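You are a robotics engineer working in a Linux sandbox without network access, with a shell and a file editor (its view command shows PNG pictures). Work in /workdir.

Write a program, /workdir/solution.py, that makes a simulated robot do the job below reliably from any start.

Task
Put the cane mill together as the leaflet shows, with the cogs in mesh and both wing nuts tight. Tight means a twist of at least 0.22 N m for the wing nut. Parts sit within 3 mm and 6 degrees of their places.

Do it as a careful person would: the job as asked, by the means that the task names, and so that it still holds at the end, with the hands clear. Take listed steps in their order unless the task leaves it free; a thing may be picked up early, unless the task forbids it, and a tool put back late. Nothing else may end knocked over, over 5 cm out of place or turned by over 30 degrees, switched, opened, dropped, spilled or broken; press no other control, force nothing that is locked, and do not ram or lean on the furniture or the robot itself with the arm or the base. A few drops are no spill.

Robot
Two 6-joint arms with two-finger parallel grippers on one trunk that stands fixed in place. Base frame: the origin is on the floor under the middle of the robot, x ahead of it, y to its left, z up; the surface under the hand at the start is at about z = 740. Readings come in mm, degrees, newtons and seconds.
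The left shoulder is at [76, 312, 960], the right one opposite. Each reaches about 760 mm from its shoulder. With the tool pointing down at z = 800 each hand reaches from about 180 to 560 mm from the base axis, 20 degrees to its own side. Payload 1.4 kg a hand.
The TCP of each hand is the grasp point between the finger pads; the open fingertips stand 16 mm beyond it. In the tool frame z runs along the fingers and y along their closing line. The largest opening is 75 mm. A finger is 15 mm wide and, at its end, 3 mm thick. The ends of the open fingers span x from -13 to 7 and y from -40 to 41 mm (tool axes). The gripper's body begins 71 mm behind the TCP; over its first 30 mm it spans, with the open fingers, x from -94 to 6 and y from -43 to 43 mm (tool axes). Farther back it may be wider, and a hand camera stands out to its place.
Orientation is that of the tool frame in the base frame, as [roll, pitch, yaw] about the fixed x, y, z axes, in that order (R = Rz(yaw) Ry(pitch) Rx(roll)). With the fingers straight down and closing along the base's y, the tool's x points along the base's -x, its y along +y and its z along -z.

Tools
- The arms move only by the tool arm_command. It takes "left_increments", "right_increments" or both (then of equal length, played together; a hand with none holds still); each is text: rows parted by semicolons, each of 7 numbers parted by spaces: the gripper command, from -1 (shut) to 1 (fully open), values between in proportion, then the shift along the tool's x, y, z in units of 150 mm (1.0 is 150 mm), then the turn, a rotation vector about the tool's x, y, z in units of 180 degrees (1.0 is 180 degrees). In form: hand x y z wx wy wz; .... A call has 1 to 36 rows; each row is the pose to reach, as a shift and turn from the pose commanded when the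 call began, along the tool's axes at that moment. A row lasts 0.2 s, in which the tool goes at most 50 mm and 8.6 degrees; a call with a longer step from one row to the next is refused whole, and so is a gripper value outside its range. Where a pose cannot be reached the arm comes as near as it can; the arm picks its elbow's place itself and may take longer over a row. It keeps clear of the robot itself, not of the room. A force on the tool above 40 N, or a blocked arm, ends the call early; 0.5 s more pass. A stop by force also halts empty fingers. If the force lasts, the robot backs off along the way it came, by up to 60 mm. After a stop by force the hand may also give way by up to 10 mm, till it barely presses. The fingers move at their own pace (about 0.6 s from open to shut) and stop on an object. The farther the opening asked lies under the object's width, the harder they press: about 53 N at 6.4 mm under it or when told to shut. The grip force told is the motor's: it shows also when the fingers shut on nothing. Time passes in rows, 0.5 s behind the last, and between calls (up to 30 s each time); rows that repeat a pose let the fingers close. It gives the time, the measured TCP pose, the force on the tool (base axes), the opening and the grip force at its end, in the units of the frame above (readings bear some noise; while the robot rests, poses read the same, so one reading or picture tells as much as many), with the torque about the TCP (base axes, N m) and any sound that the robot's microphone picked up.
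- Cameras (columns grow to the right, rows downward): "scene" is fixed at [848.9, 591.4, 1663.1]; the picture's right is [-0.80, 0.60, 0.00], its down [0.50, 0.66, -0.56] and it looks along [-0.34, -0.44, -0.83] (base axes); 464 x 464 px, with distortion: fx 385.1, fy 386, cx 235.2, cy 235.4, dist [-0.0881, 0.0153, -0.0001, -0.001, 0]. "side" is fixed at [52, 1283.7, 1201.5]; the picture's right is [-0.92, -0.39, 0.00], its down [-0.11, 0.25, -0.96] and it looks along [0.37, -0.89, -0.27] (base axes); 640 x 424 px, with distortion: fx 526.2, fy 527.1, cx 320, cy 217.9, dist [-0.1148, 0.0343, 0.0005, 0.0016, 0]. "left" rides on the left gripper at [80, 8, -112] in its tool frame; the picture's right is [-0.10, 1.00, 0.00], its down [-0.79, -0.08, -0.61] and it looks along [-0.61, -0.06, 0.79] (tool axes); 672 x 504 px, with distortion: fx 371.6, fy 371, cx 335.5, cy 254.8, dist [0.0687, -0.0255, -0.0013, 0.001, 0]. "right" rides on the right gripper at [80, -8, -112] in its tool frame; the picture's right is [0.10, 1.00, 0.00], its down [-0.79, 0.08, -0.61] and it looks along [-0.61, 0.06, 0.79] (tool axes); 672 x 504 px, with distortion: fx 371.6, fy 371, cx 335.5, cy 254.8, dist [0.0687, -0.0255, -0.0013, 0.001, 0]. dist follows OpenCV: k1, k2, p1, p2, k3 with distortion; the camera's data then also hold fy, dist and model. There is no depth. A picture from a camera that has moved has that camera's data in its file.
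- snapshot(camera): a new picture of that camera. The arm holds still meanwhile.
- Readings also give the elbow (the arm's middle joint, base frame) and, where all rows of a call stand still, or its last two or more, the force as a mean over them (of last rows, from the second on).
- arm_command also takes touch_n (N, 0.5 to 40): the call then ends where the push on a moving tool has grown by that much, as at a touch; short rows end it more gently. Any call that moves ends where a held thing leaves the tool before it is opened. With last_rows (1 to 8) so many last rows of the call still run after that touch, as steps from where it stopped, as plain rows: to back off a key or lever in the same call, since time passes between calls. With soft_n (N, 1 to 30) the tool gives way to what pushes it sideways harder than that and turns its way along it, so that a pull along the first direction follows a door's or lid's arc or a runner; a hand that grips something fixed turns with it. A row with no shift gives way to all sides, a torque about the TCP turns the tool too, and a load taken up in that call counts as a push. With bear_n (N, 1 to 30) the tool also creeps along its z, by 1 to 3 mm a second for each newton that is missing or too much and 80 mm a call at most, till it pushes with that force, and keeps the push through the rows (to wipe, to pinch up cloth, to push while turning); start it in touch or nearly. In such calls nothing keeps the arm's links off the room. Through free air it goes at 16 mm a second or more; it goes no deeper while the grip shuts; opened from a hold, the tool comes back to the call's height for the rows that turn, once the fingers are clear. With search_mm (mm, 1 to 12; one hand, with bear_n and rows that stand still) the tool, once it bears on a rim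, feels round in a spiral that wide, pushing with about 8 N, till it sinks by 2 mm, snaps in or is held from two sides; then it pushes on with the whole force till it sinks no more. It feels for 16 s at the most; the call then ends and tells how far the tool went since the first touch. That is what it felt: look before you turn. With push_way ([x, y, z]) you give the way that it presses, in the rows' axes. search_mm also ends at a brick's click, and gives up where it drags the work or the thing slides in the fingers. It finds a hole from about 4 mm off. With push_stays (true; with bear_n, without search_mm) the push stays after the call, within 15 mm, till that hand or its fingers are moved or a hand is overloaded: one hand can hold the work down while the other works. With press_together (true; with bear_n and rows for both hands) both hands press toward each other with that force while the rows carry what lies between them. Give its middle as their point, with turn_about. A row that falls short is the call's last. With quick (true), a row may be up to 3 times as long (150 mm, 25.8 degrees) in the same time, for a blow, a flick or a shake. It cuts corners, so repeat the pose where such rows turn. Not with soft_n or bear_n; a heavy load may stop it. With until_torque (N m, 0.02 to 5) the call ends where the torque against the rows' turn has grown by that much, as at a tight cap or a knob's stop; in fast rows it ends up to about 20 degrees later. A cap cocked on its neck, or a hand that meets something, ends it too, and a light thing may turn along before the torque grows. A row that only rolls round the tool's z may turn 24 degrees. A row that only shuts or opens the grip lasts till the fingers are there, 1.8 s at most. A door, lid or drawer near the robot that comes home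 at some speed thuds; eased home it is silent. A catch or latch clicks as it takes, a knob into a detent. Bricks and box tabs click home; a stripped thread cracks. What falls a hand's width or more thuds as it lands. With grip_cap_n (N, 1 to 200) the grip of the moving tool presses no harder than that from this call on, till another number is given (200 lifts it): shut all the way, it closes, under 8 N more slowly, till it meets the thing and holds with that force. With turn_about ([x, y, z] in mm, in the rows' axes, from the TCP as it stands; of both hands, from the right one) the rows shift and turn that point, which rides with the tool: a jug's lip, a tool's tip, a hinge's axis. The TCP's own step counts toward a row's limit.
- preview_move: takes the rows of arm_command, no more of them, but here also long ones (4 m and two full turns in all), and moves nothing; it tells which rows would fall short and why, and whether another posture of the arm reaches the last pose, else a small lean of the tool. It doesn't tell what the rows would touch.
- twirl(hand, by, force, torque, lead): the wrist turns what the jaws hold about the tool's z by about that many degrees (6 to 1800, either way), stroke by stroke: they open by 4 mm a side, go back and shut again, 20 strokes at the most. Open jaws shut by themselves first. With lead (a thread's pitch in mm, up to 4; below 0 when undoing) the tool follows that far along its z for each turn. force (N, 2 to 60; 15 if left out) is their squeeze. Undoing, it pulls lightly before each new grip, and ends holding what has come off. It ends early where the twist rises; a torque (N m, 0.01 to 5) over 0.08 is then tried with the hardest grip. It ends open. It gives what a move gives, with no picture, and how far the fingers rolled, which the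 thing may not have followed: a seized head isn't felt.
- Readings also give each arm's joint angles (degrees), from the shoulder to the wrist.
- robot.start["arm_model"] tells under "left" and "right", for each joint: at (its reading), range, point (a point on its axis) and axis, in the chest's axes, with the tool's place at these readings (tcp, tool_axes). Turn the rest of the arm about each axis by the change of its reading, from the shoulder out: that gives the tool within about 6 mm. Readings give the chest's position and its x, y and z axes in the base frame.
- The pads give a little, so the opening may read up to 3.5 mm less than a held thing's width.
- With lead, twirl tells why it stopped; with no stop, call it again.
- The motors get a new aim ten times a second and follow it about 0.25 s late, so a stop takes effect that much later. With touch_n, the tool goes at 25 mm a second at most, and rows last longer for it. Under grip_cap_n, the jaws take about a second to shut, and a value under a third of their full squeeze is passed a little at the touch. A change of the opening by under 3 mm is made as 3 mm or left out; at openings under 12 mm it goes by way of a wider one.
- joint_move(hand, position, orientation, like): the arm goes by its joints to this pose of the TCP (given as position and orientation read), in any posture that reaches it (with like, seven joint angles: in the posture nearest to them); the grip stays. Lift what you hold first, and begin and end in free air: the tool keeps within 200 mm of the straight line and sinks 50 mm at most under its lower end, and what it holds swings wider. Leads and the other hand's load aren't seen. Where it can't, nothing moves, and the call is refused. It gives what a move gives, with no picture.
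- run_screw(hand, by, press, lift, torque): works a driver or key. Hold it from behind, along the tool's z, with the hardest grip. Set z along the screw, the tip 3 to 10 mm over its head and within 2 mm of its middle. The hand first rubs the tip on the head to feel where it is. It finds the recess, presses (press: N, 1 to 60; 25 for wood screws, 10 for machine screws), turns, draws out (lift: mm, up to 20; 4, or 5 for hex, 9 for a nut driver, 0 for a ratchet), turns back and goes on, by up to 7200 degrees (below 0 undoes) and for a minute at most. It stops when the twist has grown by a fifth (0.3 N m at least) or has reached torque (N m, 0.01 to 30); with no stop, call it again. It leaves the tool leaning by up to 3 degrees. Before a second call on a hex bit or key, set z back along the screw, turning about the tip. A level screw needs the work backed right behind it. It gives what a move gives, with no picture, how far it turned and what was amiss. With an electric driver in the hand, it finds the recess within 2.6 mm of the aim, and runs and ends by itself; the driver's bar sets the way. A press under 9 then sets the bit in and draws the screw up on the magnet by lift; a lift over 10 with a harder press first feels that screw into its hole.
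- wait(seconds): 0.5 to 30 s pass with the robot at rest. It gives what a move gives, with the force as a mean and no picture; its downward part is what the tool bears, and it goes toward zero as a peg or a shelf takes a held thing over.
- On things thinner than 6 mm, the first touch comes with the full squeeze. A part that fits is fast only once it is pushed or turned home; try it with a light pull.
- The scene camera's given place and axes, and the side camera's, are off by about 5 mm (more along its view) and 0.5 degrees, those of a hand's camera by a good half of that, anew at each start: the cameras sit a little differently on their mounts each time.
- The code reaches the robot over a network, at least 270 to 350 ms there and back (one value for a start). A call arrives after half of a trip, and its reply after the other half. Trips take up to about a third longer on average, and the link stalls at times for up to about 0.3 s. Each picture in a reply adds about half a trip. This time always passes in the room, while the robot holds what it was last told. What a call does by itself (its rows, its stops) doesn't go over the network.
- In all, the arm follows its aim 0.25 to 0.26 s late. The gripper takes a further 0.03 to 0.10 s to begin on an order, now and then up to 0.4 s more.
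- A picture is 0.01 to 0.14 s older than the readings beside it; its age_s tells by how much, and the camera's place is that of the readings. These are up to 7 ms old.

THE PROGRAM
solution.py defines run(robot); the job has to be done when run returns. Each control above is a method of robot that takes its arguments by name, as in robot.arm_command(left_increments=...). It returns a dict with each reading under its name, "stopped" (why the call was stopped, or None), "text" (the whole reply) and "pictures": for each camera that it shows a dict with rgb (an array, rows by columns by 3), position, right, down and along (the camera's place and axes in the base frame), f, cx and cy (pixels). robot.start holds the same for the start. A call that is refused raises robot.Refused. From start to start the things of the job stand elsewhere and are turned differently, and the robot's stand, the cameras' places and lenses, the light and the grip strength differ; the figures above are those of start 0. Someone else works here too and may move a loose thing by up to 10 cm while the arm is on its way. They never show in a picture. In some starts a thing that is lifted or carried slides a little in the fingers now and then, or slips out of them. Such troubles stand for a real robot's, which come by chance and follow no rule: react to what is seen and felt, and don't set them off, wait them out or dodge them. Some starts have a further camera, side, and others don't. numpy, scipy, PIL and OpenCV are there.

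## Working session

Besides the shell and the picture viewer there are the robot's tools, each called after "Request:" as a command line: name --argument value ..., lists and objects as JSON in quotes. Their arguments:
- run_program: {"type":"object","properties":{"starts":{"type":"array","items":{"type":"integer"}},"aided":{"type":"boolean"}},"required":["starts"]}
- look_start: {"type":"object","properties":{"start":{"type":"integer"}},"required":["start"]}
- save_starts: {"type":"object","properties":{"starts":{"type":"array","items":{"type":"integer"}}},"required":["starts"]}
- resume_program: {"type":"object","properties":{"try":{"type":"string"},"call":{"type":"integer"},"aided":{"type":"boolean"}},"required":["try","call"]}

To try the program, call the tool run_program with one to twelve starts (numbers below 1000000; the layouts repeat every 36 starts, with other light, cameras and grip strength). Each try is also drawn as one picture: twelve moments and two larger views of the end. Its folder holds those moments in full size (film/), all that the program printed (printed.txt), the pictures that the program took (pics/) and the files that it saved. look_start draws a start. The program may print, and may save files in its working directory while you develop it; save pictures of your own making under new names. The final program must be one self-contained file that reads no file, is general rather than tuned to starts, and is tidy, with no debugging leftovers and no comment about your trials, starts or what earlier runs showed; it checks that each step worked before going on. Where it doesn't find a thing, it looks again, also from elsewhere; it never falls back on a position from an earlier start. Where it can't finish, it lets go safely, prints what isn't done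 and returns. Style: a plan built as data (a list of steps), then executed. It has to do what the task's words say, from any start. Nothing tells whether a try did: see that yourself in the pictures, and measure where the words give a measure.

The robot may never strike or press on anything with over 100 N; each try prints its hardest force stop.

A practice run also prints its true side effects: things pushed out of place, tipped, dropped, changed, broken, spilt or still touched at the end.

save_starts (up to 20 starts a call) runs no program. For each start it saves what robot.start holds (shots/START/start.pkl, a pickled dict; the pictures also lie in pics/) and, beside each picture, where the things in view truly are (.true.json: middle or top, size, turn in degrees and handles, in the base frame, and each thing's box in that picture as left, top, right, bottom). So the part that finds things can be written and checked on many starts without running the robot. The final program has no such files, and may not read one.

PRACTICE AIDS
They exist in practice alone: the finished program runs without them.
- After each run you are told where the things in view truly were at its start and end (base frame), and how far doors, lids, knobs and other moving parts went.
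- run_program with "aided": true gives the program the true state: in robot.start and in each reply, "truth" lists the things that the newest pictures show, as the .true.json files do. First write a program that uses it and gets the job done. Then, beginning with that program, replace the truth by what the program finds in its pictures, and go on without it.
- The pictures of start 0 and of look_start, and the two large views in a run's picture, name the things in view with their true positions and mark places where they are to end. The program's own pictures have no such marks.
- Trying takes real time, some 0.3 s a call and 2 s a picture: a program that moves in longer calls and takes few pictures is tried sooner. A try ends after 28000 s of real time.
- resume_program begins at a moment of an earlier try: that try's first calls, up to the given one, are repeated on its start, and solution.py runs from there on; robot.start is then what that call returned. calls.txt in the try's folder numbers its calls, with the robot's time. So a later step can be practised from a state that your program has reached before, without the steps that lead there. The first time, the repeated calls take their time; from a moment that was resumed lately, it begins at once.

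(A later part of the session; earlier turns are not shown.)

```bash
cd /workdir; cat src/d_*.py src/e_*.py src/g_*.py
```

```text
# ---------------------------------------------------------------------------------- pictures

def sample(image, uv):
    """The image's values at the places uv (any shape that ends in 2)."""
    flat = np.asarray(uv, np.float32).reshape(-1, 2)
    width = 1024
    grid = np.resize(flat, (len(flat) // width + 1, width, 2))
    values = cv2.remap(image, grid, None, cv2.INTER_LINEAR, borderMode=cv2.BORDER_REPLICATE)
    return values.reshape(-1, *image.shape[2:])[:len(flat)].reshape(uv.shape[:-1] + image.shape[2:])


class View:
    """A picture, its lens and the pose of its camera (x right, y down, z along)."""

    def __init__(self, picture):
        self.rgb = np.asarray(picture["rgb"])
        self.focal = vec(picture["f"], picture.get("fy", picture["f"]))
        self.centre = vec(picture["cx"], picture["cy"])
        self.dist = np.array(picture.get("dist", np.zeros(5)), float)
        u, _, v = np.linalg.svd(np.array([picture["right"], picture["down"], picture["along"]], float).T)
        self.pose = Pose(picture["position"], u @ v)
        self.size = vec(*self.rgb.shape[1::-1])
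        self.screens, self.table_tint = [], None

    @property
    @functools.lru_cache(3)
    def light(self):
        return cv2.GaussianBlur(self.rgb.astype(np.float32) ** 2 / 255, (0, 0), 0.6)

    def project(self, points):
        """Pixels and depths of points."""
        local = (points - self.pose.p) @ self.pose.R
        depth = local[..., 2]
        x, y = np.moveaxis(np.clip(local[..., :2] / np.maximum(depth, 1)[..., None], -1.3, 1.3), -1, 0)
        k1, k2, p1, p2, k3 = self.dist
        r2 = x * x + y * y
        gain = 1 + r2 * (k1 + r2 * (k2 + r2 * k3))
        uv = np.stack([x * gain + 2 * p1 * x * y + p2 * (r2 + 2 * x * x),
                       y * gain + p1 * (r2 + 2 * y * y) + 2 * p2 * x * y], -1)
        return uv * self.focal + self.centre, depth

    def rays(self, uv):
        """Unit directions through pixels."""
        lens = np.array([[self.focal[0], 0, self.centre[0]], [0, self.focal[1], self.centre[1]], [0, 0, 1]])
        flat = cv2.undistortPoints(np.asarray(uv, float).reshape(-1, 1, 2), lens, self.dist)[:, 0]
        rays = np.c_[flat, np.ones(len(flat))] @ self.pose.R.T
        return rays / np.linalg.norm(rays, axis=1, keepdims=True)

    def on_level(self, uv, z):
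        rays = self.rays(uv)
        return self.pose.p + rays * ((z - self.pose.p[2]) / np.minimum(rays[:, 2], -1e-3))[:, None]

    def frames(self, points, margin=4):
        uv, depth = self.project(points)
        return (depth > 20) & (uv > margin).all(-1) & (uv < self.size - 1 - margin).all(-1)

    def shows(self, points, things=()):
        """Which points are in the picture and hidden neither by the things nor by a hand."""
        seen = self.frames(points)
        covers = [(thing.model, thing.pose, -0.25) for thing in things]
        for model, pose, grown in covers + [(m, self.pose @ p, g) for m, p, g in self.screens]:
            if seen.any():
                back = pose.inv()
                seen[seen] = ~model.hides(back(self.pose.p), back(points[seen]), grown)
        return seen

    def across(self, points, tangents):
        """Pixels of edge points, the edges' normals in the picture and the foreshortening."""
        uv, depth = self.project(points)
        along = self.project(points + 0.1 * tangents)[0] - uv
        length = np.maximum(np.linalg.norm(along, axis=-1, keepdims=True), 1e-9)
        return uv, along[..., ::-1] / length * (1, -1), length[..., 0] * depth * 10 / self.focal[0]

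    def edge_profiles(self, uv, normals, reach):
        """The strength of an edge at each half pixel within reach of the places uv."""
        offsets = np.arange(-reach - 1, reach + 1.01, 0.5)
        sideways = normals[:, ::-1] * (1, -1)
        grid = (uv[:, None, None] + offsets[:, None, None] * normals[:, None, None]
                + vec(-2, -1, 0, 1, 2)[:, None] * sideways[:, None, None])
        lines = sample(self.light, grid).mean(2)
        slope = (lines[:, 4:] - lines[:, :-4]) * 0.25 + (lines[:, 3:-1] - lines[:, 1:-3]) * 0.5
        colour = slope - slope.mean(2, keepdims=True)
        tone = np.sqrt(255 * lines.mean((1, 2)) + 64)[:, None]
        gain = 765 / (tone * np.sqrt(tone + 6))
        return offsets[2:-2], gain * np.sqrt((slope ** 2).mean(2) + 4 * (colour ** 2).mean(2))

    @functools.lru_cache(6)
    def edge_layers(self):
        """For six directions of the normal, how surely (up to 255) each pixel lies on an edge."""
        tone = np.sqrt(255 * cv2.blur(self.light.mean(2), (5, 5)) + 64)
        slopes = np.array([cv2.Sobel(self.light, -1, *order, ksize=3, scale=1 / 8) for order in ((1, 0), (0, 1))])
        slopes = 2 * slopes - slopes.mean(3, keepdims=True)
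        slopes *= (765 / (tone * np.sqrt(tone + 6)))[..., None]
        xx, xy, yy = ((slopes[i] * slopes[j]).mean(2) for i, j in ((0, 0), (0, 1), (1, 1)))
        layers = []
        for c, s in [rot_z(30 * k)[:2, 0].tolist() for k in range(6)]:
            across = c * c * xx + 2 * c * s * xy + s * s * yy
            layers.append(np.uint8(255 * (across / (xx + yy + 1e-3)) ** 2 * saturate(np.sqrt(np.abs(across)))))
        return layers

    @functools.lru_cache(4)
    def edge_maps(self, blur):
        """The same for an edge within blur pixels."""
        square = np.ones((2 * (blur // 2) + 1,) * 2, np.uint8)
        return np.array([cv2.GaussianBlur(cv2.dilate(layer, square), (0, 0), 0.5 * blur) for layer in self.edge_layers()])

    @functools.lru_cache(3)
    def tints(self):
        """Each pixel's redness, blueness and brightness, as logarithms against the bare table."""
        red, green, blue = cv2.split(0.5 * cv2.log(self.light + 0.25))
        tints = np.dstack([red - green, blue - green, green])
        if self.table_tint is None:
            spots = np.array(list(itertools.product(range(280, 840, 12), range(-560, 560, 12), [TABLE])), float)
            table = sample(tints, self.project(spots[self.shows(spots)])[0])
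            table = table[(np.abs(table[:, :2] - (0.08, -0.12)) < (0.16, 0.25)).all(1)]
            self.table_tint = np.median(table, axis=0) if len(table) > 20 else np.float32([0.08, -0.12, 2])
        return tints - self.table_tint

    @functools.lru_cache(6)
    def likeness(self, kind):
        """From 0 to 1, how much each pixel has the colour of this kind of thing."""
        inside = [np.minimum(tint - low, high - tint) / soft
                  for tint, (low, high), soft in zip(cv2.split(self.tints()), COLOURS[kind], (0.08, 0.08, 0.25))]
        return np.clip(0.5 + np.min(inside, 0), 0, 1) * (self.bores() if kind == "wing nut" else 1)

    def bores(self):
        """From 0 to 1, how surely each pixel is near a dark spot with bright pixels all round it."""
        tone, line = self.tints()[..., 2], np.ones((1, 23), np.uint8)
        slant = np.eye(17, dtype=np.uint8)
        closed = [cv2.morphologyEx(tone, cv2.MORPH_CLOSE, np.ascontiguousarray(element))
                  for element in (line, line.T, slant, slant[::-1])]
        depth = cv2.GaussianBlur(np.min(closed, 0) - tone, (0, 0), 1.0)
        return cv2.dilate(np.clip((depth - 0.35) / 0.4, 0, 1), cv2.getStructuringElement(cv2.MORPH_ELLIPSE, (15, 15)))


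class Thing:
    """A part or fixture: its kind, its model and where it is believed to be."""

    def __init__(self, kind, pose, model=None):
        self.kind, self.pose, self.model = kind, pose, model or MODELS[kind]
        self.seat = None        # once it is built in, the pose that it should have


def visible_edges(view, thing, scene):
    """The thing's edge points that the view shows, with tangents and weights, in its own frame."""
    points, tangents, weights = thing.model.edges(thing.pose.inv()(view.pose.p))
    keep = weights > 0
    others = [other for other in scene if other is not thing]
    keep[keep] = view.shows(thing.pose(points[keep]), [thing] + others)
    return points[keep], tangents[keep], weights[keep]


def visible_faces(view, thing, scene):
    """Points of the thing's body that the view shows, in its own frame."""
    points = thing.model.paint
    return points[view.shows(thing.pose(points), [other for other in scene if other is not thing])]


def saturate(strength):
    return strength ** 2 / (strength ** 2 + 4.0 ** 2)


def match_edges(view, points, tangents, reach):
    """For model edge points, the likeliest picture edge: normals, offsets and confidences."""
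    uv, normals, length = view.across(points, tangents)
    offsets, strength = view.edge_profiles(uv, normals, np.ceil(reach * 2 + 1))
    before, here, after = strength[:, :-2], strength[:, 1:-1], strength[:, 2:]
    peak = (here >= before) & (here > after)
    places = offsets[1:-1] + 0.25 * np.clip((before - after) / np.minimum(before - 2 * here + after, -1e-6), -1, 1)
    merit = peak * saturate(here) * here ** 0.25 * np.exp(-0.5 * (places / reach) ** 2)
    best = np.arange(len(uv)), merit.argmax(1)
    return uv, normals, places[best], peak[best] * saturate(here[best]) * np.minimum(1, 1.5 * length)


def edge_slopes(view, points, normals):
    """How many pixels each edge point moves across its edge per mm along the base's axes."""
    uv = view.project(points)[0]
    return np.stack([np.einsum("ij,ij->i", view.project(points + 0.05 * axis)[0] - uv, normals)
                     for axis in np.eye(3)], 1) / 0.05


def step_slopes(slopes, points, pivot):
    """The same for a step (shift, turn) of a pose at the pivot."""
    return np.c_[slopes, np.cross(points - pivot, slopes) * np.pi / 180]


# ----------------------------------------------------------------------------------- fitting

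def loose(*sigmas, axes=np.eye(3)):
    """The spread of a pose: how far it may shift along, and turn about, each of the axes."""
    return (np.kron(np.eye(2), axes) * sigmas)[:, np.flatnonzero(sigmas)]


def fit(views, things, scene, spreads, reaches, rider=None):
    """Moves the views and things that have a spread until the things' edges meet the pictures'.

    The rider is a thing in the hand of the first view: it moves along with that.
    Returns how much the pictures told about each of them, as an information matrix of its step.
    """
    starts = {owner: owner.pose for owner in spreads}
    columns = {owner: slice(6 * k, 6 * k + 6) for k, owner in enumerate(spreads)}
    basis = block_diag(*spreads.values())
    if rider:
        shifts, turns = np.split(basis[columns[views[0]]], 2)
        swings = np.cross(np.radians(turns), rider.pose.p - views[0].pose.p, axis=0)
        basis[columns[rider]] += np.vstack([shifts + swings, turns])
    amounts, edges = np.zeros(basis.shape[1]), {}
    for count, reach in enumerate(reaches):
        told, pull = np.zeros((len(basis), len(basis))), np.zeros(len(basis))
        for view, thing in itertools.product(views, things):
            if count % 3 == 0:
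                edges[view, thing] = visible_edges(view, thing, scene)
            points, tangents, weights = edges[view, thing]
            if len(points) < 4:
                continue
            points = thing.pose(points)
            _, normals, offsets, trust = match_edges(view, points, tangents @ thing.pose.R.T, reach)
            slopes, rates = edge_slopes(view, points, normals), np.zeros((len(points), len(basis)))
            for owner, sense in ((thing, 1), (view, -1)):
                if owner in spreads:
                    rates[:, columns[owner]] = sense * step_slopes(slopes, points, owner.pose.p)
            weights = weights * trust / (1 + (offsets / (0.6 * reach)) ** 2) ** 2 / 0.8 ** 2
            told += rates.T @ (rates * weights[:, None])
            pull += rates.T @ (weights * offsets)
        amounts += np.linalg.solve(basis.T @ told @ basis + np.eye(len(amounts)), basis.T @ pull - amounts)
        for owner in spreads:
            owner.pose = starts[owner].nudged((basis @ amounts)[columns[owner]])
    return {owner: told[part, part] for owner, part in columns.items()}


def edge_support(views, thing, scene):
    """The share of the thing's visible edges that the pictures confirm, and how many there are."""
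    met = total = 0.0
    for view in views:
        points, tangents, weights = visible_edges(view, thing, scene)
        if len(points):
            _, _, offsets, trust = match_edges(view, thing.pose(points), tangents @ thing.pose.R.T, 1.0)
            met += weights @ (trust * np.exp(-0.5 * (offsets / 0.8) ** 2))
            total += weights.sum()
    return met / (total + 3), total


def stepped_pixels(view, thing, points, steps):
    """Where points of the thing come to lie in the picture after each of the small steps."""
    points = thing.pose(points)
    pixels = view.project(points)[0]
    return [np.clip(pixels[:, k] + 0.5 + steps @ step_slopes(
        edge_slopes(view, points, np.eye(2)[[k] * len(points)]), points, thing.pose.p).T,
        0, view.size[k] - 1).astype(int) for k in (1, 0)]


def step_scores(views, thing, scene, steps, blur):
    """For each step of the thing, how well the pictures show its edges and its colour."""
    edges, colours, edge_count, colour_count = np.zeros(len(steps)), np.zeros(len(steps)), 3.0, 3.0
    for view in views:
        points, tangents, weights = visible_edges(view, thing, scene)
        if len(points) < 4:
            continue
        some = slice(None, None, len(points) // 120 + 1)
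        points, tangents, weights = points[some], tangents[some], weights[some] * some.step
        normals = view.across(thing.pose(points), tangents @ thing.pose.R.T)[1]
        layers = np.round(np.arctan2(normals[:, 1], normals[:, 0]) * 6 / np.pi).astype(int) % 6
        edges += view.edge_maps(blur)[(layers, *stepped_pixels(view, thing, points, steps))] @ weights
        edge_count += weights.sum()
        points = visible_faces(view, thing, scene)
        if len(points):
            colours += view.likeness(thing.kind)[tuple(stepped_pixels(view, thing, points, steps))].sum(1)
            colour_count += len(points)
    return edges / 255 / edge_count + 0.5 * colours / colour_count


def search(views, thing, scene, scope, blurs):
    """Tries many poses within the scope, more narrowly each round; returns the best score."""
    dice = np.random.default_rng(0)
    count = 60 * scope.shape[1] ** 2
    for blur in blurs:
        steps = np.vstack([np.zeros(6), dice.uniform(-1, 1, (count, scope.shape[1])) @ scope.T])
        scores = step_scores(views, thing, scene, steps * (blur / blurs[0]) ** 1.3, blur)
        thing.pose = thing.pose.nudged(steps[scores.argmax()] * (blur / blurs[0]) ** 1.3)
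    return scores.max()


# ------------------------------------------------------------------------ finding the things

LONG = 55.0     # a body of a greater radius shows its direction by its colour alone


def colour_peaks(views, kind, stance, scene):
    """Poses in this stance, likeliest first, at which the views show the kind's colour and outline."""
    body = MODELS[kind].body
    middle = stance(body.middle)
    level, spacing = (middle[2], 3.0) if body.radius < 200 else (TABLE + 10, 6.0)
    grid = np.stack(np.meshgrid(np.arange(200, 960, spacing), np.arange(-700, 700, spacing), [level], indexing="ij"), -1)
    votes, counts = np.zeros((2, grid.size // 3), np.float32)
    for view in views:
        seen = view.shows(grid.reshape(-1, 3), scene)
        votes[seen] += sample(view.likeness(kind), view.project(grid.reshape(-1, 3)[seen])[0]) - 0.3
        counts += seen
    votes = (votes / (counts + 0.3)).reshape(grid.shape[:2])
    steps = np.arange(-int(body.radius / spacing) - 7, int(body.radius / spacing) + 8) * spacing
    patch = np.stack(np.meshgrid(steps + middle[0], steps + middle[1], [level], indexing="ij"), -1).reshape(-1, 3)
    yaws = np.arange(0, 180, 4 if body.radius > 200 else 8 if body.radius > LONG else 180)
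    turned, matches = [stance.turned_about(middle, rot_z(yaw)) for yaw in yaws], []
    for pose in turned:
        gaps = body.gaps(pose.inv()(patch)).reshape(len(steps), -1)
        inside, round_about = gaps < 1, (gaps > 7) & (gaps < 20)
        stencil = inside / inside.sum() - 0.4 * round_about / round_about.sum()
        matches.append(cv2.filter2D(votes, -1, stencil, borderType=cv2.BORDER_CONSTANT))
    best, which = np.max(matches, 0), np.argmax(matches, 0)
    peaks = np.argwhere((best > 0.08) & (best == cv2.dilate(best, np.ones((7, 7), np.uint8))))
    return [turned[which[i, j]].shifted((grid[i, j, 0] - middle) * (1, 1, 0))
            for i, j in sorted(peaks, key=lambda peak: -best[tuple(peak)])]


def colour_share(view, thing, scene):
    points = thing.pose(visible_faces(view, thing, scene))
    return sample(view.likeness(thing.kind), view.project(points)[0]).sum() / (len(points) + 1) if len(points) else 0.0


def pin_down(view, thing, scene, shift, swing):
    """Fits a resting thing that is within so many mm and degrees; returns how well the view confirms it."""
    pixels = shift * view.focal[0] / norm(thing.pose(thing.model.middle) - view.pose.p)
    blurs = [blur for blur in (10, 6, 4, 2) if blur < max(0.4 * pixels, 5)]
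    start, middle, count, tries = thing.pose, thing.pose(thing.model.body.middle), int(swing / 16) + 1, []
    for spin in swing * (2 * spread(count) - 1):
        thing.pose = start.turned_about(middle, rot_z(spin))
        tries.append((search([view], thing, scene, loose(shift, shift, 0, 0, 0, swing / count), blurs), thing.pose))
    thing.pose = max(tries, key=lambda found: found[0])[1]
    fit([view], [thing], scene, {thing: loose(3, 3, 1.5, 0.3, 0.3, 0.3 * swing / count)}, (3, 2, 2, 1.5, 1, 1))
    support, count = edge_support([view], thing, scene)
    return support * min(1.0, count / 25) + 0.4 * min(0.0, colour_share(view, thing, scene) - 0.6)


def detect(views, kind, stance, scene, count):
    """Up to so many things of this kind that rest in this stance and are not in the scene yet."""
    found, body = [], MODELS[kind].body
    period = PERIODS.get(kind, 0) if abs(stance.R[2, 2]) > 0.99 else 360
    spins = (0, 180) if body.radius > LONG and period == 360 else (0,)
    for pose in colour_peaks(views, kind, stance, scene)[:2 * count + 4]:
        others, middle = scene + found, pose(body.middle)
        if any(other.model.gaps(other.pose.inv()([middle]))[0] < 5 for other in others):
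            continue
        ranked = sorted(views, key=lambda view: -visibility(view, Thing(kind, pose), others))[:1 + len(spins)]
        tries = [[Thing(kind, pose.turned_about(middle, rot_z(spin))) for _ in ranked] for spin in spins]
        for things in tries:
            for view, thing in zip(ranked, things):
                thing.support = pin_down(view, thing, others, min(4 + body.radius / 3, 20),
                                         12 if body.radius > LONG else period / 2)
        things = max(tries, key=lambda things: sum(thing.support for thing in things))
        best = max(things, key=lambda thing: thing.support - 0.12 * things.index(thing))
        if best.support > 0.33:
            found.append(best)
        if sum(thing.support > 0.55 for thing in found) == count:
            break
    return sorted(found, key=lambda thing: -thing.support)[:count]


def visibility(view, thing, scene):
    """How well the view shows the thing: all of it matters more than nearness."""
    share = len(visible_faces(view, thing, scene)) / len(thing.model.paint)
    return share ** 3 * view.frames(thing.pose(thing.model.corners)).mean() ** 2 / norm(thing.pose.p - view.pose.p) ** 2
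```

```bash
cd /workdir; cat src/f_*.py
```

```text
# ------------------------------------------------------------------------------------ an arm
# A posture is the six angles that move, counted so that both arms share one chain of links.

LINKS = np.array([[(0, 0, 0), (0, 0, 1)], [(20, 0, 0), (0, 1, 0)], [(0, 0, 264), (0, 1, 0)],
                  [(-60, 0, 245), (0, 1, 0)], [(0, 0, 73.9), (1, 0, 0)], [(0, 0, 0), (0, 0, 1)]])
FLANGE = vec(44, 0, 166.4)
LOWEST, HIGHEST = vec(-100, -80, 32, -83, -83, -113), vec(100, 112, 168, 83, 83, 113)
STIFFNESS = np.radians([80, 80, 80, 10, 10, 10])            # N m per degree
FRICTION = vec(0.3, 1.18, 0.8, 0.64, 0.64, 0.6)             # degrees that a joint trails its command
SHOULDER, WRIST_JOINTS = vec(0, 1, 0, 0, 0, 0), vec(0, 0, 0, 1, 1, 1)
# A dying shake of the wrist, which leaves its joints where they are told to be in spite of friction.
SHAKE = np.outer([1, -0.92, 0.85, -0.77, 0.69, -0.62, 0.54, -0.39, 0], [0, 0, 0, 2.5, 1.85, 1.85])
PLAY = vec(0.07, 0.05, 0.05, 0.08, 0.1, 0.1)                # degrees that no calibration explains
# An arm's errors: joint offsets, sag per N m, shift of the shoulder, shift and turn of the hand.
USUAL_ERRORS = vec(*[0] * 6, 0, 0.1, 0.1, 0.3, 0.3, 0, *[0] * 9)
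ERROR_SIZES = vec(*[2.0] * 6, 0.01, 0.06, 0.06, 0.2, 0.2, 0.1, 2, 2, 2, 1.2, 1.2, 1.5, 0.2, 0.2, 0.2)


def chain(posture):
    """The joints' places and axes and the tool's pose, counted from the shoulder."""
    place, R, places, axes = np.zeros(3), np.eye(3), [], []
    for angle, (link, axis) in zip(posture, LINKS):
        place = place + R @ link
        places.append(place)
        axes.append(R @ axis)
        R = R @ turn(axis * angle)
    return np.array(places), np.array(axes), Pose(place + R @ FLANGE, R)


def unchain(pose):
    """The posture that puts the tool at this pose; the elbow stays straight if it is too far."""
    wrist = pose.p - pose.R @ FLANGE
    swing = np.degrees(np.arctan2(wrist[1], wrist[0]))
    R = rot_z(-swing) @ pose.R
    lean, dip = np.degrees([np.arcsin(np.clip(-R[1, 2], -1, 1)), np.arctan2(R[0, 2], R[2, 2]) % (2 * np.pi)])
    roll = Pose(R=rot_x(-lean) @ rot_y(-dip) @ R).yaw
    out, _, up = vec(norm(wrist[:2]), 0, wrist[2]) - LINKS[1, 0] - rot_y(dip) @ LINKS[4, 0]
    upper, lower = norm(LINKS[2, 0]), norm(LINKS[3, 0])
    bend = np.arccos(np.clip((out ** 2 + up ** 2 - upper ** 2 - lower ** 2) / (2 * upper * lower), -1, 1))
    shoulder = np.degrees(np.arctan2(out, up) - np.arctan2(lower * np.sin(bend), upper + lower * np.cos(bend)))
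    elbow = np.degrees(bend - np.arctan2(*LINKS[3, 0, ::2]))
    return vec(swing, shoulder, elbow, dip - shoulder - elbow, lean, roll)


def lever_rates(places, axes, point):
    """The point's shift per radian of each joint, which is also its torque per newton."""
    return np.cross(axes, point - places).T


def own_weight(posture):
    """The torques that the arm's weight puts on its joints."""
    places, axes, tool = chain(posture)
    torques = np.zeros(6)
    for point, weight, joints in ((places[2], 10, 2), (places[3], 8, 3), (tool((-40, 0, -115)), 12, 6)):
        levers = point - places[:joints]
        torques[:joints] -= weight * (axes[:joints, 0] * levers[:, 1] - axes[:joints, 1] * levers[:, 0]) / 1000
    return torques


@functools.lru_cache(4000)
def aimed(heading, pitch):
    """The tool's axes with the fingers closing level and leaning by pitch toward the heading."""
    return rot_z(heading) @ rot_y(-pitch) @ np.diag([-1.0, 1, -1])


def eased(count):
    return 0.5 - 0.5 * np.cos(np.pi * np.arange(1, count + 1) / count)


class Trouble(Exception):
    """Something did not go as planned."""


class Lost(Trouble):
    """A thing is not where it was believed to be."""

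    def __init__(self, thing, how):
        super().__init__(f"the {thing.kind} {how}")
        self.thing = thing


class Push(NamedTuple):
    """A force (N, base axes) at a point in the tool's frame, and a twist (N m) about the vertical."""
    force: np.ndarray = np.zeros(3)
    point: np.ndarray = np.zeros(3)
    twist: float = 0.0


class Arm:
    """One arm: where its hand truly is, and commands that make up for its soft, sticky joints."""

    def __init__(self, robot, name):
        self.robot, self.name, self.side = robot, name, 1 if name == "left" else -1
        self.shoulder = np.round(robot.start["chest position"]) + vec(60, 300 * self.side, 0)
        self.errors, self.fix = USUAL_ERRORS.copy(), Pose()
        self.bias, self.band, self.ways = vec(0, -0.2, -0.1, -0.1, 0, 0), FRICTION.copy(), np.zeros(6)
        self.opening, self.strain = 75.0, np.zeros(6)
        self.held, self.grasp, self.span, self.watching = None, None, 0.0, False
        self.read(robot.start)
        self.sent = self.posture.copy()
        self.mount = chain(self.posture)[2].shifted(self.shoulder).inv() @ View(robot.start["pictures"][name]).pose

    def read(self, reply):
        R = Rotation.from_euler("xyz", reply[self.name + "_orientation"], degrees=True).as_matrix()
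        self.posture = unchain(Pose(reply[self.name + "_position"] - self.shoulder, R))
        self.width, self.reply = reply[self.name + "_width"], reply

    def check_load(self):
        if self.held and self.width < 0.6 * self.span:
            thing, self.held = self.held, None
            thing.pose = self.tool @ self.grasp
            raise Lost(thing, "has slipped out of the fingers")

    def tool_at(self, posture, errors=None):
        """The hand's true pose when the joints read this posture."""
        offsets, sag, shift, hand = np.split(self.errors if errors is None else errors, [6, 12, 15])
        tool = chain(posture + offsets + sag * own_weight(posture + offsets))[2]
        return tool.shifted(self.shoulder + shift) @ Pose().nudged(hand) @ self.fix

    def posture_for(self, pose):
        offsets, sag, shift, hand = np.split(self.errors, [6, 12, 15])
        angles = unchain((pose @ (Pose().nudged(hand) @ self.fix).inv()).shifted(-self.shoulder - shift))
        return angles - offsets - sag * own_weight(angles - sag * own_weight(angles))

    @property
    def tool(self):
        return self.tool_at(self.posture)

    def room(self, pose):
        """How many degrees the joint nearest to its limit has left at this pose."""
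        posture = self.posture_for(pose)
        return min((posture - LOWEST).min(), (HIGHEST - posture).min())

    def give(self, posture, push):
        """How many degrees the joints give under the held thing's weight and a push."""
        places, axes, tool = chain(posture)
        torques = push.force @ lever_rates(places, axes, tool(push.point)) / 1000 + push.twist * axes[:, 2]
        if self.held:
            middle = tool(self.grasp(self.held.model.middle))
            torques += WEIGHTS.get(self.held.kind, 0.0) * lever_rates(places, axes, middle)[2] / 1000
        return torques / STIFFNESS

    def send(self, commands, opening=None, **options):
        """Plays postures as rows, adding rows where a step is too long. Returns why it stopped."""
        self.opening = self.opening if opening is None else opening
        rows, last = [], self.sent
        for command in commands:
            step = chain(command)[2].minus(chain(last)[2]) / (3 if options.get("quick") else 1)
            rows += list(np.linspace(last, command, 2 + int(max(norm(step[:3]) / 46, norm(step[3:]) / 8)))[1:])
            last = command
        for first in range(0, len(rows), 36):
            origin, lines = chain(self.sent)[2].inv(), []
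            for row in rows[first:first + 36]:
                step = origin @ chain(row)[2]
                numbers = self.opening / 37.5 - 1, *step.p / 150, *turn_of(step.R) / 180
                lines.append(" ".join(f"{number:.6f}" for number in numbers))
            reply = self.robot.arm_command(**{self.name + "_increments": ";".join(lines)}, **options)
            self.read(reply)
            self.sent = rows[first:first + 36][-1]
            broken_off = reply["stopped"] or "bear_n" in options or "out of reach" in reply["text"]
            if broken_off:
                self.get_in_step("is now the measured one" in reply["text"])
            self.check_load()
            if broken_off:
                return reply["stopped"] or "it fell short"
        return None

    def get_in_step(self, known):
        """Starts afresh from the measured pose, after a call that has changed the command."""
        self.sent, self.ways, self.strain = self.posture.copy(), np.zeros(6), np.zeros(6)
        if not known:
            self.strain = self.give(self.posture, Push())
            self.sent = np.clip(self.posture + self.bias + self.strain, LOWEST + 1.5, HIGHEST - 1.5)
            pose = chain(self.sent)[2].shifted(self.shoulder)
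            with contextlib.suppress(self.robot.Refused):
                self.read(self.robot.joint_move(
                    hand=self.name, position=list(pose.p), like=self.reply[self.name + "_joint angles"],
                    orientation=list(Rotation.from_matrix(pose.R).as_euler("xyz", degrees=True))))

    def leads(self, posture, ways):
        """How far the commands have to be ahead of joints that move these ways; load adds friction."""
        return self.bias + ways * self.band * (1 + 0.075 * (own_weight(posture)[1] - 8.5) * SHOULDER)

    def follow(self, postures, push=Push(), learn=True, rest=1, **options):
        """Goes through the postures, leading each joint by its friction and by the push."""
        commands, last, moved = [], self.posture, np.zeros(6)
        lead = np.clip(self.sent - last - self.strain, self.leads(last, -1), self.leads(last, 1))
        fading = self.strain - self.give(last, push)
        for count, posture in enumerate(postures):
            self.strain = self.give(posture, push) + fading * max(0.0, 1 - (count + 1) / min(len(postures), 5))
            going = np.abs(posture - last) > 0.03
            ways = np.where(going, np.sign(posture - last), self.ways)
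            lead = np.where(going, self.leads(posture, ways), lead)
            moved = np.where(ways == self.ways, moved, 0) + np.abs(posture - last) * going
            last, self.ways = np.where(going, posture, last), ways
            commands.append(last + lead + self.strain)
        stopped = self.send(commands + commands[-1:] * rest, **options)
        if learn and not stopped:
            self.learn(moved > 1.0)
        return stopped

    def learn(self, moved):
        """Takes note of how far the joints that have just moved trail their commands."""
        surprise = self.sent - self.strain - self.posture - self.leads(self.posture, self.ways)
        surprise = np.clip(surprise, -0.5, 0.5) * moved
        self.bias = np.clip(self.bias + 0.25 * surprise, -0.7 * FRICTION, 0.5 * FRICTION)
        self.band = np.clip(self.band + 0.2 * surprise * self.ways, 0.65 * FRICTION, 1.4 * FRICTION)

    def travel(self, corners, pace=1.0, **options):
        """Goes by the joints from corner to corner, slowing down at each."""
        postures, last = [], self.posture
        for corner in corners:
            poses = [chain(posture)[2] for posture in np.linspace(last, corner, 5)]
            steps = [b.minus(a) for a, b in zip(poses, poses[1:])]
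            length = 4 * max(max(norm(step[:3]) / 42, norm(step[3:]) / 7.5) for step in steps)
            postures += [last + share * (corner - last) for share in eased(2 + int(1.5 * length / pace))]
            last = corner
        return self.follow(postures, **options)

    def line(self, start, goal, speed):
        """The postures of a straight move at about this many mm a second."""
        step = goal.minus(start)
        count = 1 + int(max(norm(step[:3]), 3 * norm(step[3:])) / (0.2 * speed) + 0.7)
        return [self.posture_for(start.nudged(share * step)) for share in eased(count)]

    def slide(self, goal, speed=60.0, **options):
        return self.follow(self.line(self.tool, goal, speed), **options)

    def arc(self, start, pivot, angle, pace):
        """The postures in which the hand goes round an upright axis at about so many degrees a second."""
        count = 2 + int(abs(angle) / (0.2 * pace))
        shares = (eased(count) + np.arange(1, count + 1) / count) / 2
        return [self.posture_for(start.turned_about(pivot, rot_z(share * angle))) for share in shares]

    def rates(self, point):
        """Per degree of each joint, the shift of a point in the tool's frame and the turn about the vertical."""
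        places, axes, tool = chain(self.posture + self.errors[:6])
        return np.vstack([np.radians(lever_rates(places, axes, tool(point))), axes[:, 2]])

    def aim(self, point, goal, within, spin_within=None):
        """Turns the wrist alone until the shoulder alone would lower the tool's point to where it is in the goal pose.

        With spin_within, it also brings the tool's turn about the vertical to that of the goal.
        """
        extra, joints = np.zeros(6), [1, 3, 4] + [5] * bool(spin_within)
        for count in range(4):
            rates, turns = self.rates(point), np.zeros(6)
            miss = np.r_[goal(point) - self.tool(point), goal.minus(self.tool)[5]]
            turns[joints] = np.linalg.solve(rates[:len(joints), joints], miss[:len(joints)])
            miss -= rates[:, 1] * miss[2] / rates[2, 1]
            if count == 3 or norm(miss[:2]) < within and abs(miss[3]) < (spin_within or np.inf):
                return norm(miss[:2])
            moving = WRIST_JOINTS * (np.abs(turns) > vec(0, 0, 0, 0.12 * within, 0.17 * within, 0.4 * (spin_within or 1)))
            wanted = self.posture + moving * np.clip(turns, -3, 3)
            self.send(wanted + self.bias + self.strain + moving * (extra + np.sign(turns) * SHAKE))
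            extra += 0.5 * moving * np.clip(wanted - self.posture, -0.5, 0.5)
            self.ways = np.zeros(6)

    def sink(self, point, height, speed=12.0, free=False):
        """Takes the tool's point to this height by the shoulder alone; free says that it will touch nothing."""
        drop = height - self.tool(point)[2]
        angle = drop / self.rates(point)[2, 1]
        again, self.ways = (self.ways == np.sign(angle) * SHOULDER).all(), np.sign(angle) * SHOULDER
        first = self.sent if again else self.posture + self.leads(self.posture, self.ways) + self.strain
        self.send([first + share * angle * SHOULDER for share in np.linspace(0, 1, 2 + int(abs(drop) / (0.2 * speed)))])
        self.learn(SHOULDER * free)

    def press(self, push):
        """Builds up this push where the hand stands."""
        more = self.give(self.posture, push) - self.strain
        self.strain = self.strain + more
        return self.send([self.sent + share * more for share in (0.25, 0.5, 0.75, 1, 1)])

    def slacken(self, opening=None):
        """Takes all force out of the command, so that no joint moves when the fingers let go."""
        self.ways, self.strain = np.zeros(6), self.give(self.posture, Push())
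        return self.send([self.posture + self.bias + self.strain] * 3, opening=opening)

    def grip(self, opening, **options):
        return self.send([self.sent] * 3, opening=opening, **options)

    def snapshot(self):
        self.read(self.robot.snapshot(camera=self.name))
        self.check_load()
        view = View(self.reply["pictures"][self.name])
        view.pose = self.tool @ self.mount
        view.screens = [(hand_model(round(self.width)), self.mount.inv(), 1.5)]
        return view

    def correct(self, view):
        """Takes the hand to be where its fitted view says."""
        self.fix = Pose()
        self.fix = self.tool.inv() @ view.pose @ self.mount.inv()

    def find_mount(self, view):
        """Fits the camera's place on the hand to the outline of the fingers in its picture."""
        hand, pose, screens = Thing("hand", Pose(), finger_outline(self.width)), view.pose, view.screens
        view.pose, view.screens = self.mount, []
        fit([view], [hand], [], {view: loose(3, 3, 4, 0.1, 0.1, 0.1)}, (10, 8, 6, 4, 3, 2, 1.5, 1, 1))
        self.mount, view.pose, view.screens = view.pose, pose, screens

    def balls(self, posture, opening, load=None):
        """Balls that cover the hand, what it holds (points in the tool's frame) and the forearm."""
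        places, _, tool = chain(posture + self.errors[:6] + self.errors[6:12] * own_weight(posture))
        hand = hand_balls(2 * round(opening / 2), self.side)
        if load is not None:
            hand = np.vstack([hand, np.c_[load, np.zeros(len(load))]])
        links = np.r_[np.linspace(places[2], places[3], 10), np.linspace(places[3], places[4], 4)]
        centres = np.vstack([self.tool_at(posture)(hand[:, :3]), links + self.shoulder])
        return centres, np.r_[hand[:, 3], np.full(len(links), 48)]

    def load(self):
        """Points that cover the held thing, in the tool's frame."""
        return self.grasp(self.held.model.skin(7)) if self.held else None

    def limbs(self, posture=None):
        """The hand, wrist and forearm as things that stand in the other arm's way and view."""
        posture = self.posture if posture is None else posture
        tool, (places, axes, _) = self.tool_at(posture), chain(posture + self.errors[:6])
        along = (places[3] - places[2]) / norm(places[3] - places[2])
        forearm = Pose(places[2] + self.shoulder, np.array([np.cross(axes[2], along), axes[2], along]).T)
        return [Thing("arm", tool, hand_model(round(self.width))), Thing("arm", tool, WRIST),
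                Thing("arm", forearm, FOREARM)]

    def facing(self, point, distance, pitch, swing):
        """The pose in which the camera has the point in the part of its picture that the fingers leave free."""
        R = aimed(np.degrees(np.arctan2(*(point - self.shoulder)[1::-1])) + swing, pitch)
        return Pose(point - R @ self.mount((0, -0.36 * distance, distance)), R)
```

```bash
cd /workdir; cat src/h_*.py src/i_*.py
```

```text
# ------------------------------------------------------------------------------ the workplace

LANDMARKS = ("post", "guide", "beam")


class Cell:
    """Both arms and all that stands on the table: safe ways to move, and looking at things."""

    def __init__(self, robot):
        self.robot, self.things, self.bed, self.built = robot, [], None, {}
        self.dice = np.random.default_rng(0)
        self.arms = {name: Arm(robot, name) for name in ("left", "right")}

    def other(self, arm):
        return self.arms["right" if arm.side > 0 else "left"]

    def loose(self, kind):
        """The things of this kind that are not built in yet."""
        return [thing for thing in self.things if thing.kind == kind and not thing.seat]

    def besides(self, *things):
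        return [thing for thing in self.things if thing not in things]

    def clearances(self, arm, postures, obstacles=None, opening=None, load=None, tips=True):
        """For each posture, how near the arm and its load come to the obstacles (40 mm at the most).

        Without tips, the ends of the fingers count as 6 mm higher: they may come close to what is under them.
        """
        balls = [arm.balls(posture, arm.width if opening is None else opening, load) for posture in postures]
        centres, radii = np.array([ball[0] for ball in balls]), balls[0][1]
        if not tips:
            for ball, posture in zip(centres, postures):
                ends = np.linalg.norm(ball - arm.tool_at(posture).p, axis=1) < 55
                ball[ends, 2] = np.maximum(ball[ends, 2], ball[ends, 2].min() + 6)
        gaps = np.minimum(centres[..., 2] - radii - TABLE, 40)
        reach = (radii + 40)[:, None]
        low, high = centres - reach, centres + reach
        lowest, highest = low.min((0, 1)), high.max((0, 1))
        for thing in self.besides(arm.held) + self.other(arm).limbs() if obstacles is None else obstacles:
            corners = thing.pose(thing.model.corners)
            least, most = corners.min(0), corners.max(0)
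            if (lowest < most).all() and (highest > least).all():
                near = (low < most).all(2) & (high > least).all(2)
                apart = thing.model.gaps(thing.pose.inv()(centres[near])) - np.broadcast_to(radii, near.shape)[near]
                gaps[near] = np.minimum(gaps[near], apart)
        return gaps.min(1)

    def way_out(self, arm, pose, opening=None):
        """The nearest pose with room all round, from which a straight slide leads to this one."""
        load, things = arm.load(), self.besides(arm.held)
        shifts = [vec(0, 0, rise) for rise in (0, 15, 30, 50, 75)]
        shifts += [rot_z(turned) @ vec(aside, 0, rise) for turned in range(0, 360, 45)
                   for aside, rise in ((18, 12), (36, 12), (56, 15))]
        found = []
        for shift in sorted(shifts, key=lambda shift: norm(shift * (1.3, 1.3, 1))):
            if arm.room(pose.shifted(shift)) > -2:
                postures = [arm.posture_for(pose.shifted(share * shift)) for share in np.linspace(0, 1, 5)]
                gaps = self.clearances(arm, postures, things, opening, load)
                if gaps.min() > min(gaps[0], 6) - 1:
                    found.append((gaps[-1] - 0.05 * norm(shift), shift))
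                    if gaps[-1] > 16:
                        break
        return pose.shifted(max(found, key=lambda way: way[0])[1]) if found else pose

    def route(self, arm, goal, margin):
        """The corners of a short way to the goal posture that keeps this far from everything, or None."""
        load, ends = arm.load(), np.array([arm.posture, goal])
        end_places = np.array([arm.tool_at(end).p for end in ends])
        end_gaps = self.clearances(arm, ends, load=load)

        def free(postures):
            away = np.linalg.norm([arm.tool_at(posture).p - end_places for posture in postures], axis=2)
            return self.clearances(arm, postures, load=load) >= np.minimum((end_gaps - 3 + away * margin / 200).min(1), margin)

        @functools.lru_cache(None)
        def clear(i, j):
            count = 3 + int(np.abs((corners[j] - corners[i]) * (9, 9, 7, 4, 3, 2)).sum() / 16)
            postures = np.linspace(corners[i], corners[j], count)
            return all(free(some).all() for some in (postures[count // 2::count], postures[::3], postures[1::3], postures[2::3]))

        shifts = [(0, 0, 30), (0, 0, 70), (0, 0, 130), (-70, 0, 20), (-70, 0, 90), (0, -50 * arm.side, 60), (0, 50 * arm.side, 60)]
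        corners = [*ends, *[arm.posture_for(arm.tool_at(end).shifted(shift)) for end in ends for shift in shifts]]
        corners += [ends[0] + share * (goal - ends[0]) + (0, -back, bend, level * (back - bend), 0, 0)
                    for share, level in ((0, 1), (0.3, 0.6), (0.5, 0.6), (0.7, 0.6), (1, 1))
                    for back, bend in ((8, 0), (18, 4), (30, 14), (45, 22))]
        corners += [corner + self.dice.normal(0, (10, 8, 12, 20, 15, 25)) for corner in corners * (margin < 20) * 2]
        corners = np.clip(corners, np.minimum(LOWEST, ends.min(0)), np.maximum(HIGHEST, ends.max(0)))
        if clear(0, 1):
            return corners[1:2]
        efforts = np.abs((corners[:, None] - corners) * (1.4, 1.6, 1.2, 1, 1, 1)).max(2) + 6
        efforts[:, ~free(corners)] = np.inf
        for _ in range(600):
            before, way = dijkstra(efforts, indices=0, return_predecessors=True)[1], [1]
            if before[1] < 0:
                break
            while way[0]:
                way.insert(0, before[way[0]])
            blocked = next((leg for leg in zip(way, way[1:]) if not clear(*leg)), None)
            if blocked is None:
                return corners[way[1:]]
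            efforts[blocked] = np.inf
        return None

    def withdraw(self, arm):
        """Slides the hand out to where it has room."""
        for _ in range(3):
            out = self.way_out(arm, arm.tool)
            if norm(out.p - arm.tool.p) < 1:
                break
            arm.slide(out, 50, learn=False)

    def make_way(self, arm, poses):
        """Sends the other arm off if it is where this one has to go."""
        postures, other = [arm.posture_for(pose) for pose in poses], self.other(arm)
        free = self.clearances(arm, postures, [], load=arm.load())
        if (self.clearances(arm, postures, other.limbs(), load=arm.load()) < np.minimum(free, 30)).any():
            self.park(other)

    def move(self, arm, pose, margins=(24, 14), **options):
        """Takes the hand to the pose round all that is in the way; tells whether there was a way."""
        self.withdraw(arm)
        arm.fix, arm.watching = Pose(), False
        for margin in margins:
            corners = self.route(arm, arm.posture_for(pose), margin)
            if corners is not None:
                stopped = arm.travel(corners, pace=0.8 if arm.held else 1.0, **options)
                if stopped:
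                    raise Trouble(f"the {arm.name} arm was stopped: {stopped}")
                return True
        return False

    def go(self, arm, pose, **options):
        """The same, with the other arm sent off if need be."""
        self.make_way(arm, [pose])
        if not self.move(arm, pose, (24,), **options):
            self.park(self.other(arm))
            if not self.move(arm, pose, (24, 14, 8), **options):
                raise Trouble(f"there is no clear way for the {arm.name} arm")

    def park(self, arm):
        """Takes the arm out of the other one's way."""
        if arm.side * arm.tool.p[1] < 330:
            self.move(arm, Pose((370, 400 * arm.side, TABLE + 230), aimed(0, 5)), (24, 14, 8))
        arm.watching = False

    def picture(self, arm):
        """A new view from this hand, in which the other arm is known to hide things."""
        view = arm.snapshot()
        view.screens += [(limb.model, view.pose.inv() @ limb.pose, 3) for limb in self.other(arm).limbs()]
        return view

    def face(self, arm, point, distance, pitch, swing=0.0):
        """Takes the camera to where it sees the point, as nearly from this side as is safe."""
        changes = itertools.product((0, 20, -20, 45, -45), (0, 10, -10, 20, 35), (0, 0.15, 0.3, 0.6, -0.2))
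        for more_swing, more_pitch, farther in sorted(changes, key=lambda c: norm(np.multiply(c, (1, 1.5, 120)))):
            pose = arm.facing(point, distance * (1 + farther), pitch + more_pitch, swing + more_swing)
            if arm.room(pose) > 2 and self.clearances(arm, [arm.posture_for(pose)])[0] > 25:
                self.go(arm, pose, rest=2)
                return self.picture(arm)
        raise Trouble(f"the {arm.name} camera cannot get a view")

    def watch(self, arm, poses, sights):
        """Places the other hand's camera where it shows the sights (things) while this arm goes to the poses."""
        eye = self.other(arm)
        limbs = [limb for pose in [*poses, arm.tool] for limb in arm.limbs(arm.posture_for(pose))]
        scene, view = self.besides(arm.held) + limbs[:3], View(self.robot.start["pictures"][eye.name])
        view.screens = [(hand_model(75), eye.mount.inv(), 1.5)]
        middle = np.mean([thing.pose(thing.model.middle) for thing in sights], 0)

        def worth(pose):
            view.pose = pose @ eye.mount
            seen = [visible_edges(view, thing, scene)[2].sum() + 2 for thing in [self.bed, *sights]]
            return np.exp(np.log(seen).mean()) / norm(view.pose.p - middle) ** 1.5

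        def clear(pose):
            return self.clearances(eye, [eye.posture_for(pose)], self.things + limbs, 75)[0] > 35

        places = [eye.facing(middle, distance, pitch, swing) for distance in (230, 270, 320, 380)
                  for pitch in range(5, 60, 10) for swing in (-60, -40, -20, 0, 20, 40, 60)]
        ranked = sorted((pose for pose in places if eye.room(pose) > 3), key=worth, reverse=True)
        best = next(filter(clear, ranked), None)
        if best is None:
            self.park(eye)
        elif not (eye.watching and clear(eye.tool) and worth(eye.tool) > 0.7 * worth(best)):
            eye.watching = self.move(eye, best, opening=75, rest=2)

    def look(self, arm, unsure=None):
        """Takes pictures at the mill and corrects by them the poses of the hands and of the held thing.

        Also corrects those of the unsure things, each within its spread.
        """
        arms, held, unsure = [arm] + [self.other(arm)] * self.other(arm).watching, arm.held, dict(unsure or {})
        views = [self.picture(one) for one in arms]
        marks = [self.bed] + [thing for thing in self.things if thing.seat and thing.kind in LANDMARKS]
        cameras = {view: loose(3, 3, 3, 0.5, 0.5, 0.5) for view in views}
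        if held:
            held.pose = arm.tool @ arm.grasp
            cameras[held] = loose(0, 0, 0, 0, 0, 0)
        fit(views, marks, self.things, cameras, (8, 6, 4, 3, 2, 1.5), held)
        if held:
            find_slide(views, held, self.things, arm.tool.R)
            unsure[held] = loose(1.2, 0.5, 1.2, 0.3, 1.5, 1, axes=arm.tool.R)
        marks += [thing for thing in unsure if thing not in marks]
        fit(views, marks, self.things, cameras | unsure, (4, 3, 3, 2, 2, 1.5, 1, 1, 1), held)
        for one, view in zip(arms, views):
            one.correct(view)
        if held:
            arm.grasp = arm.tool.inv() @ held.pose
        return views


def find_slide(views, thing, scene, tool_axes):
    """Moves a held thing to where the views show it, if it has slid or swung in the fingers."""
    start, found = thing.pose, []
    for drop, reach in ((0, 2), (4, 8), (18, 10)):
        thing.pose = start.shifted(-drop * UP)
        scope = np.c_[np.r_[reach * UP, 0, 0, 0], np.r_[np.cross(tool_axes[:, 1], UP) * (1 + reach / 4), 0, 0, 0],
                      np.r_[0, 0, 0, tool_axes[:, 1] * (1 + reach / 2)]]
        score = search(views, thing, scene, scope, (6, 4, 2) if drop else (4, 2))
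        found.append((score - 0.06 * (drop > 0), thing.pose if drop else start))
    thing.pose = max(found, key=lambda pair: pair[0])[1]


# -------------------------------------------------------------------------- the first survey

def rough_bed(views):
    """The bed's pose, from the green that the views show at the height of its top."""
    spacing = 3.0
    xs, ys = np.arange(200, 900, spacing), np.arange(-450, 450, spacing)
    grid = np.stack([*np.meshgrid(xs, ys, indexing="ij"), np.full((len(xs), len(ys)), TABLE + BED_HEIGHT)], -1)
    votes = np.zeros(grid.shape[:2], np.float32)
    for view in views:
        seen = view.shows(grid.reshape(-1, 3)).reshape(votes.shape)
        votes += seen * (sample(view.likeness("bed"), view.project(grid)[0]) - 0.4)
    patch = np.stack(np.meshgrid(*[np.arange(-60, 61) * spacing] * 2, [-1.0], indexing="ij"), -1).reshape(-1, 3)
    found = []
    for yaw in np.arange(-140, -39, 2.0):
        gaps = MODELS["bed"].gaps(patch @ rot_z(yaw)).reshape(121, 121)
        stencil = (1.0 * (gaps < 0) - 0.5 * ((gaps > 6) & (gaps < 24))).astype(np.float32)
        match = cv2.filter2D(votes, -1, stencil / (gaps < 0).sum(), borderType=cv2.BORDER_CONSTANT)
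        found.append((match.max(), *grid[np.unravel_index(match.argmax(), match.shape)], yaw))
    score, *place = max(found)
    return upright(*place), score


def sight_bed(view):
    """The bed's pose in the camera's frame and how exactly the view tells it, or None."""
    rough = rough_bed([view])[0]
    for along in (0, -25, -50, -75, 25, 50):
        bed = Thing("bed", rough @ upright(along, 0, 0))
        scope = np.c_[loose(14, 14, 0, 5, 5, 4), np.r_[0.06 * (bed.pose.p - view.pose.p), 0, 0, 0]]
        search([view], bed, [], scope, (10, 10, 6, 6, 4, 4))
        fit([view], [bed], [], {bed: loose(6, 6, 6, 3, 3, 2)}, (5, 4, 4, 3, 3, 2))
        told = fit([view], [bed], [], {bed: loose(6, 6, 6, 3, 3, 2)}, (3, 2, 1.5, 1, 1, 1))[bed]
        support, count = edge_support([view], bed, [])
        if support > 0.7 and count > 100:
            return view.pose.inv() @ bed.pose, told
    return None


def calibrate(arms, sightings, bed):
    """Finds both arms' errors and the bed's pose from sightings (arm, posture, seen pose, told)."""
    size = len(USUAL_ERRORS)

    def unpack(amounts):
        errors = {arm: USUAL_ERRORS + ERROR_SIZES * amounts[k * size:][:size] for k, arm in enumerate(arms)}
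        return errors, bed.nudged(loose(30, 30, 0, 0, 0, 5) @ amounts[-3:])

    weights = []
    for arm, posture, _, told in sightings:
        places, axes, _ = chain(posture)
        play = np.vstack([np.radians(lever_rates(places + arm.shoulder, axes, bed.p)), axes.T]) * PLAY
        doubt = 4 * np.linalg.inv(told + 1e-3 * np.eye(6)) + play @ play.T + np.diag([0.1] * 3 + [0.002] * 3)
        weights.append(np.linalg.inv(np.linalg.cholesky(doubt)))

    def misses(amounts):
        errors, pose = unpack(amounts)
        found = [weight @ (arm.tool_at(posture, errors[arm]) @ arm.mount @ seen).minus(pose)
                 for (arm, posture, seen, _), weight in zip(sightings, weights)]
        return np.concatenate([miss / (1 + (miss / 3) ** 2) ** 0.25 for miss in found] + [amounts])

    best = least_squares(misses, np.zeros(len(arms) * size + 3), ftol=1e-4)
    errors, pose = unpack(best.x)
    for arm in arms:
        arm.errors = errors[arm]
    return pose


def get_bearings(cell):
    """Finds the bed and, by looking at it from several sides, the errors of both arms."""
    unknown = Model(box((280, 900), (-650, 650), (0, 155)), box((680, 950), (-350, 450), (0, 290)))
    cell.things = [Thing("unknown", Pose((0, 0, TABLE)), unknown)]
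    for arm in cell.arms.values():
        arm.find_mount(View(cell.robot.start["pictures"][arm.name]))
        if arm.tool.p[2] < TABLE + 200:
            arm.travel([arm.posture + (0, -12, 0, 12, 0, 0)])
        cell.park(arm)
    pose, score = rough_bed([View(picture) for picture in cell.robot.start["pictures"].values()])
    if score < 0.3:
        pose = upright(500, 0, TABLE + BED_HEIGHT, -90)
    sightings, views = [], []
    for arm in cell.arms.values():
        count = 0
        for distance, pitch, swing, aside in ((360, 5, 15, 0), (260, 25, -20, 0), (270, 12, 50, 0), (380, 10, 0, 90),
                                              (380, 10, 0, -90), (300, 20, 20, 0), (300, 0, -10, 0)):
            view = cell.face(arm, pose((aside, -30, 0)), distance, pitch, swing * arm.side)
            views.append((arm, view, arm.posture))
            sighting = sight_bed(view)
            if sighting:
                sightings.append((arm, arm.posture, *sighting))
                pose = calibrate(list(cell.arms.values()), sightings, pose)
                count += 1
            if count == 3:
                break
        else:
            raise Trouble("the bed is not to be seen")
        for ahead, aside, pitch in ((700, 330, 22), (600, 370, 12), (500, 300, 4), (400, 380, -5), (340, 300, -10)):
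            views.append((arm, cell.face(arm, vec(ahead, aside * arm.side, TABLE), 360, pitch), arm.posture))
        cell.park(arm)
    for arm, view, posture in views:
        view.pose = arm.tool_at(posture) @ arm.mount
    cell.bed = Thing("bed", pose)
    cell.things = [cell.bed]
    return [view for _, view, _ in views]


# What lies on the table, in the order in which it is looked for: kind, number, height of its foot.
STOCK = (("side roller", 3, 6), ("post", 2, 0), ("beam", 1, 0), ("guide", 1, 0), ("crank", 1, 0), ("grip", 1, 0),
         ("strainer", 1, 0), ("bush", 6, 0), ("wing nut", 2, 0))


def sort_rollers(cell, views):
    """Tells the drive roller by the longer end of its shaft, and finds the rack under the rollers."""
    rollers, end = cell.loose("side roller"), Model(Round(5.5, 118, 145, weights=(0, 1, 0)))

    def length(roller):
        supports = []
        for view in sorted(views, key=lambda view: -visibility(view, Thing("end", roller.pose, end), cell.things))[:3]:
            thing = Thing("side roller", roller.pose)
            pin_down(view, thing, [other for other in cell.things if other is not roller], 6, 15)
            thing = Thing("end", thing.pose, end)
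            fit([view], [thing], [], {thing: loose(1, 1, 0, 0, 0, 0)}, (2, 1.5, 1))
            supports.append(edge_support([view], thing, [])[0])
        return np.mean(supports)

    drive = max(rollers, key=length)
    drive.kind, drive.model = "drive roller", MODELS["drive roller"]
    places = np.array([roller.pose.p[:2] for roller in rollers])
    along = np.linalg.svd(places - places.mean(0))[2][0]
    cell.things.append(Thing("rack", upright(*places.mean(0), TABLE, np.degrees(np.arctan2(*along[::-1])))))


def survey(cell):
    """Finds the bed and all the parts, looking from more places while any is missing."""
    views = get_bearings(cell)
    cell.things += [Thing("leaflet", pose) for pose in colour_peaks(views, "leaflet", upright(0, 0, TABLE), cell.things)[:1]]
    for kind, count, foot in STOCK:
        cell.things += detect(views, kind, upright(0, 0, TABLE + foot), cell.things, count - len(cell.loose(kind)))
    sort_rollers(cell, views)
```

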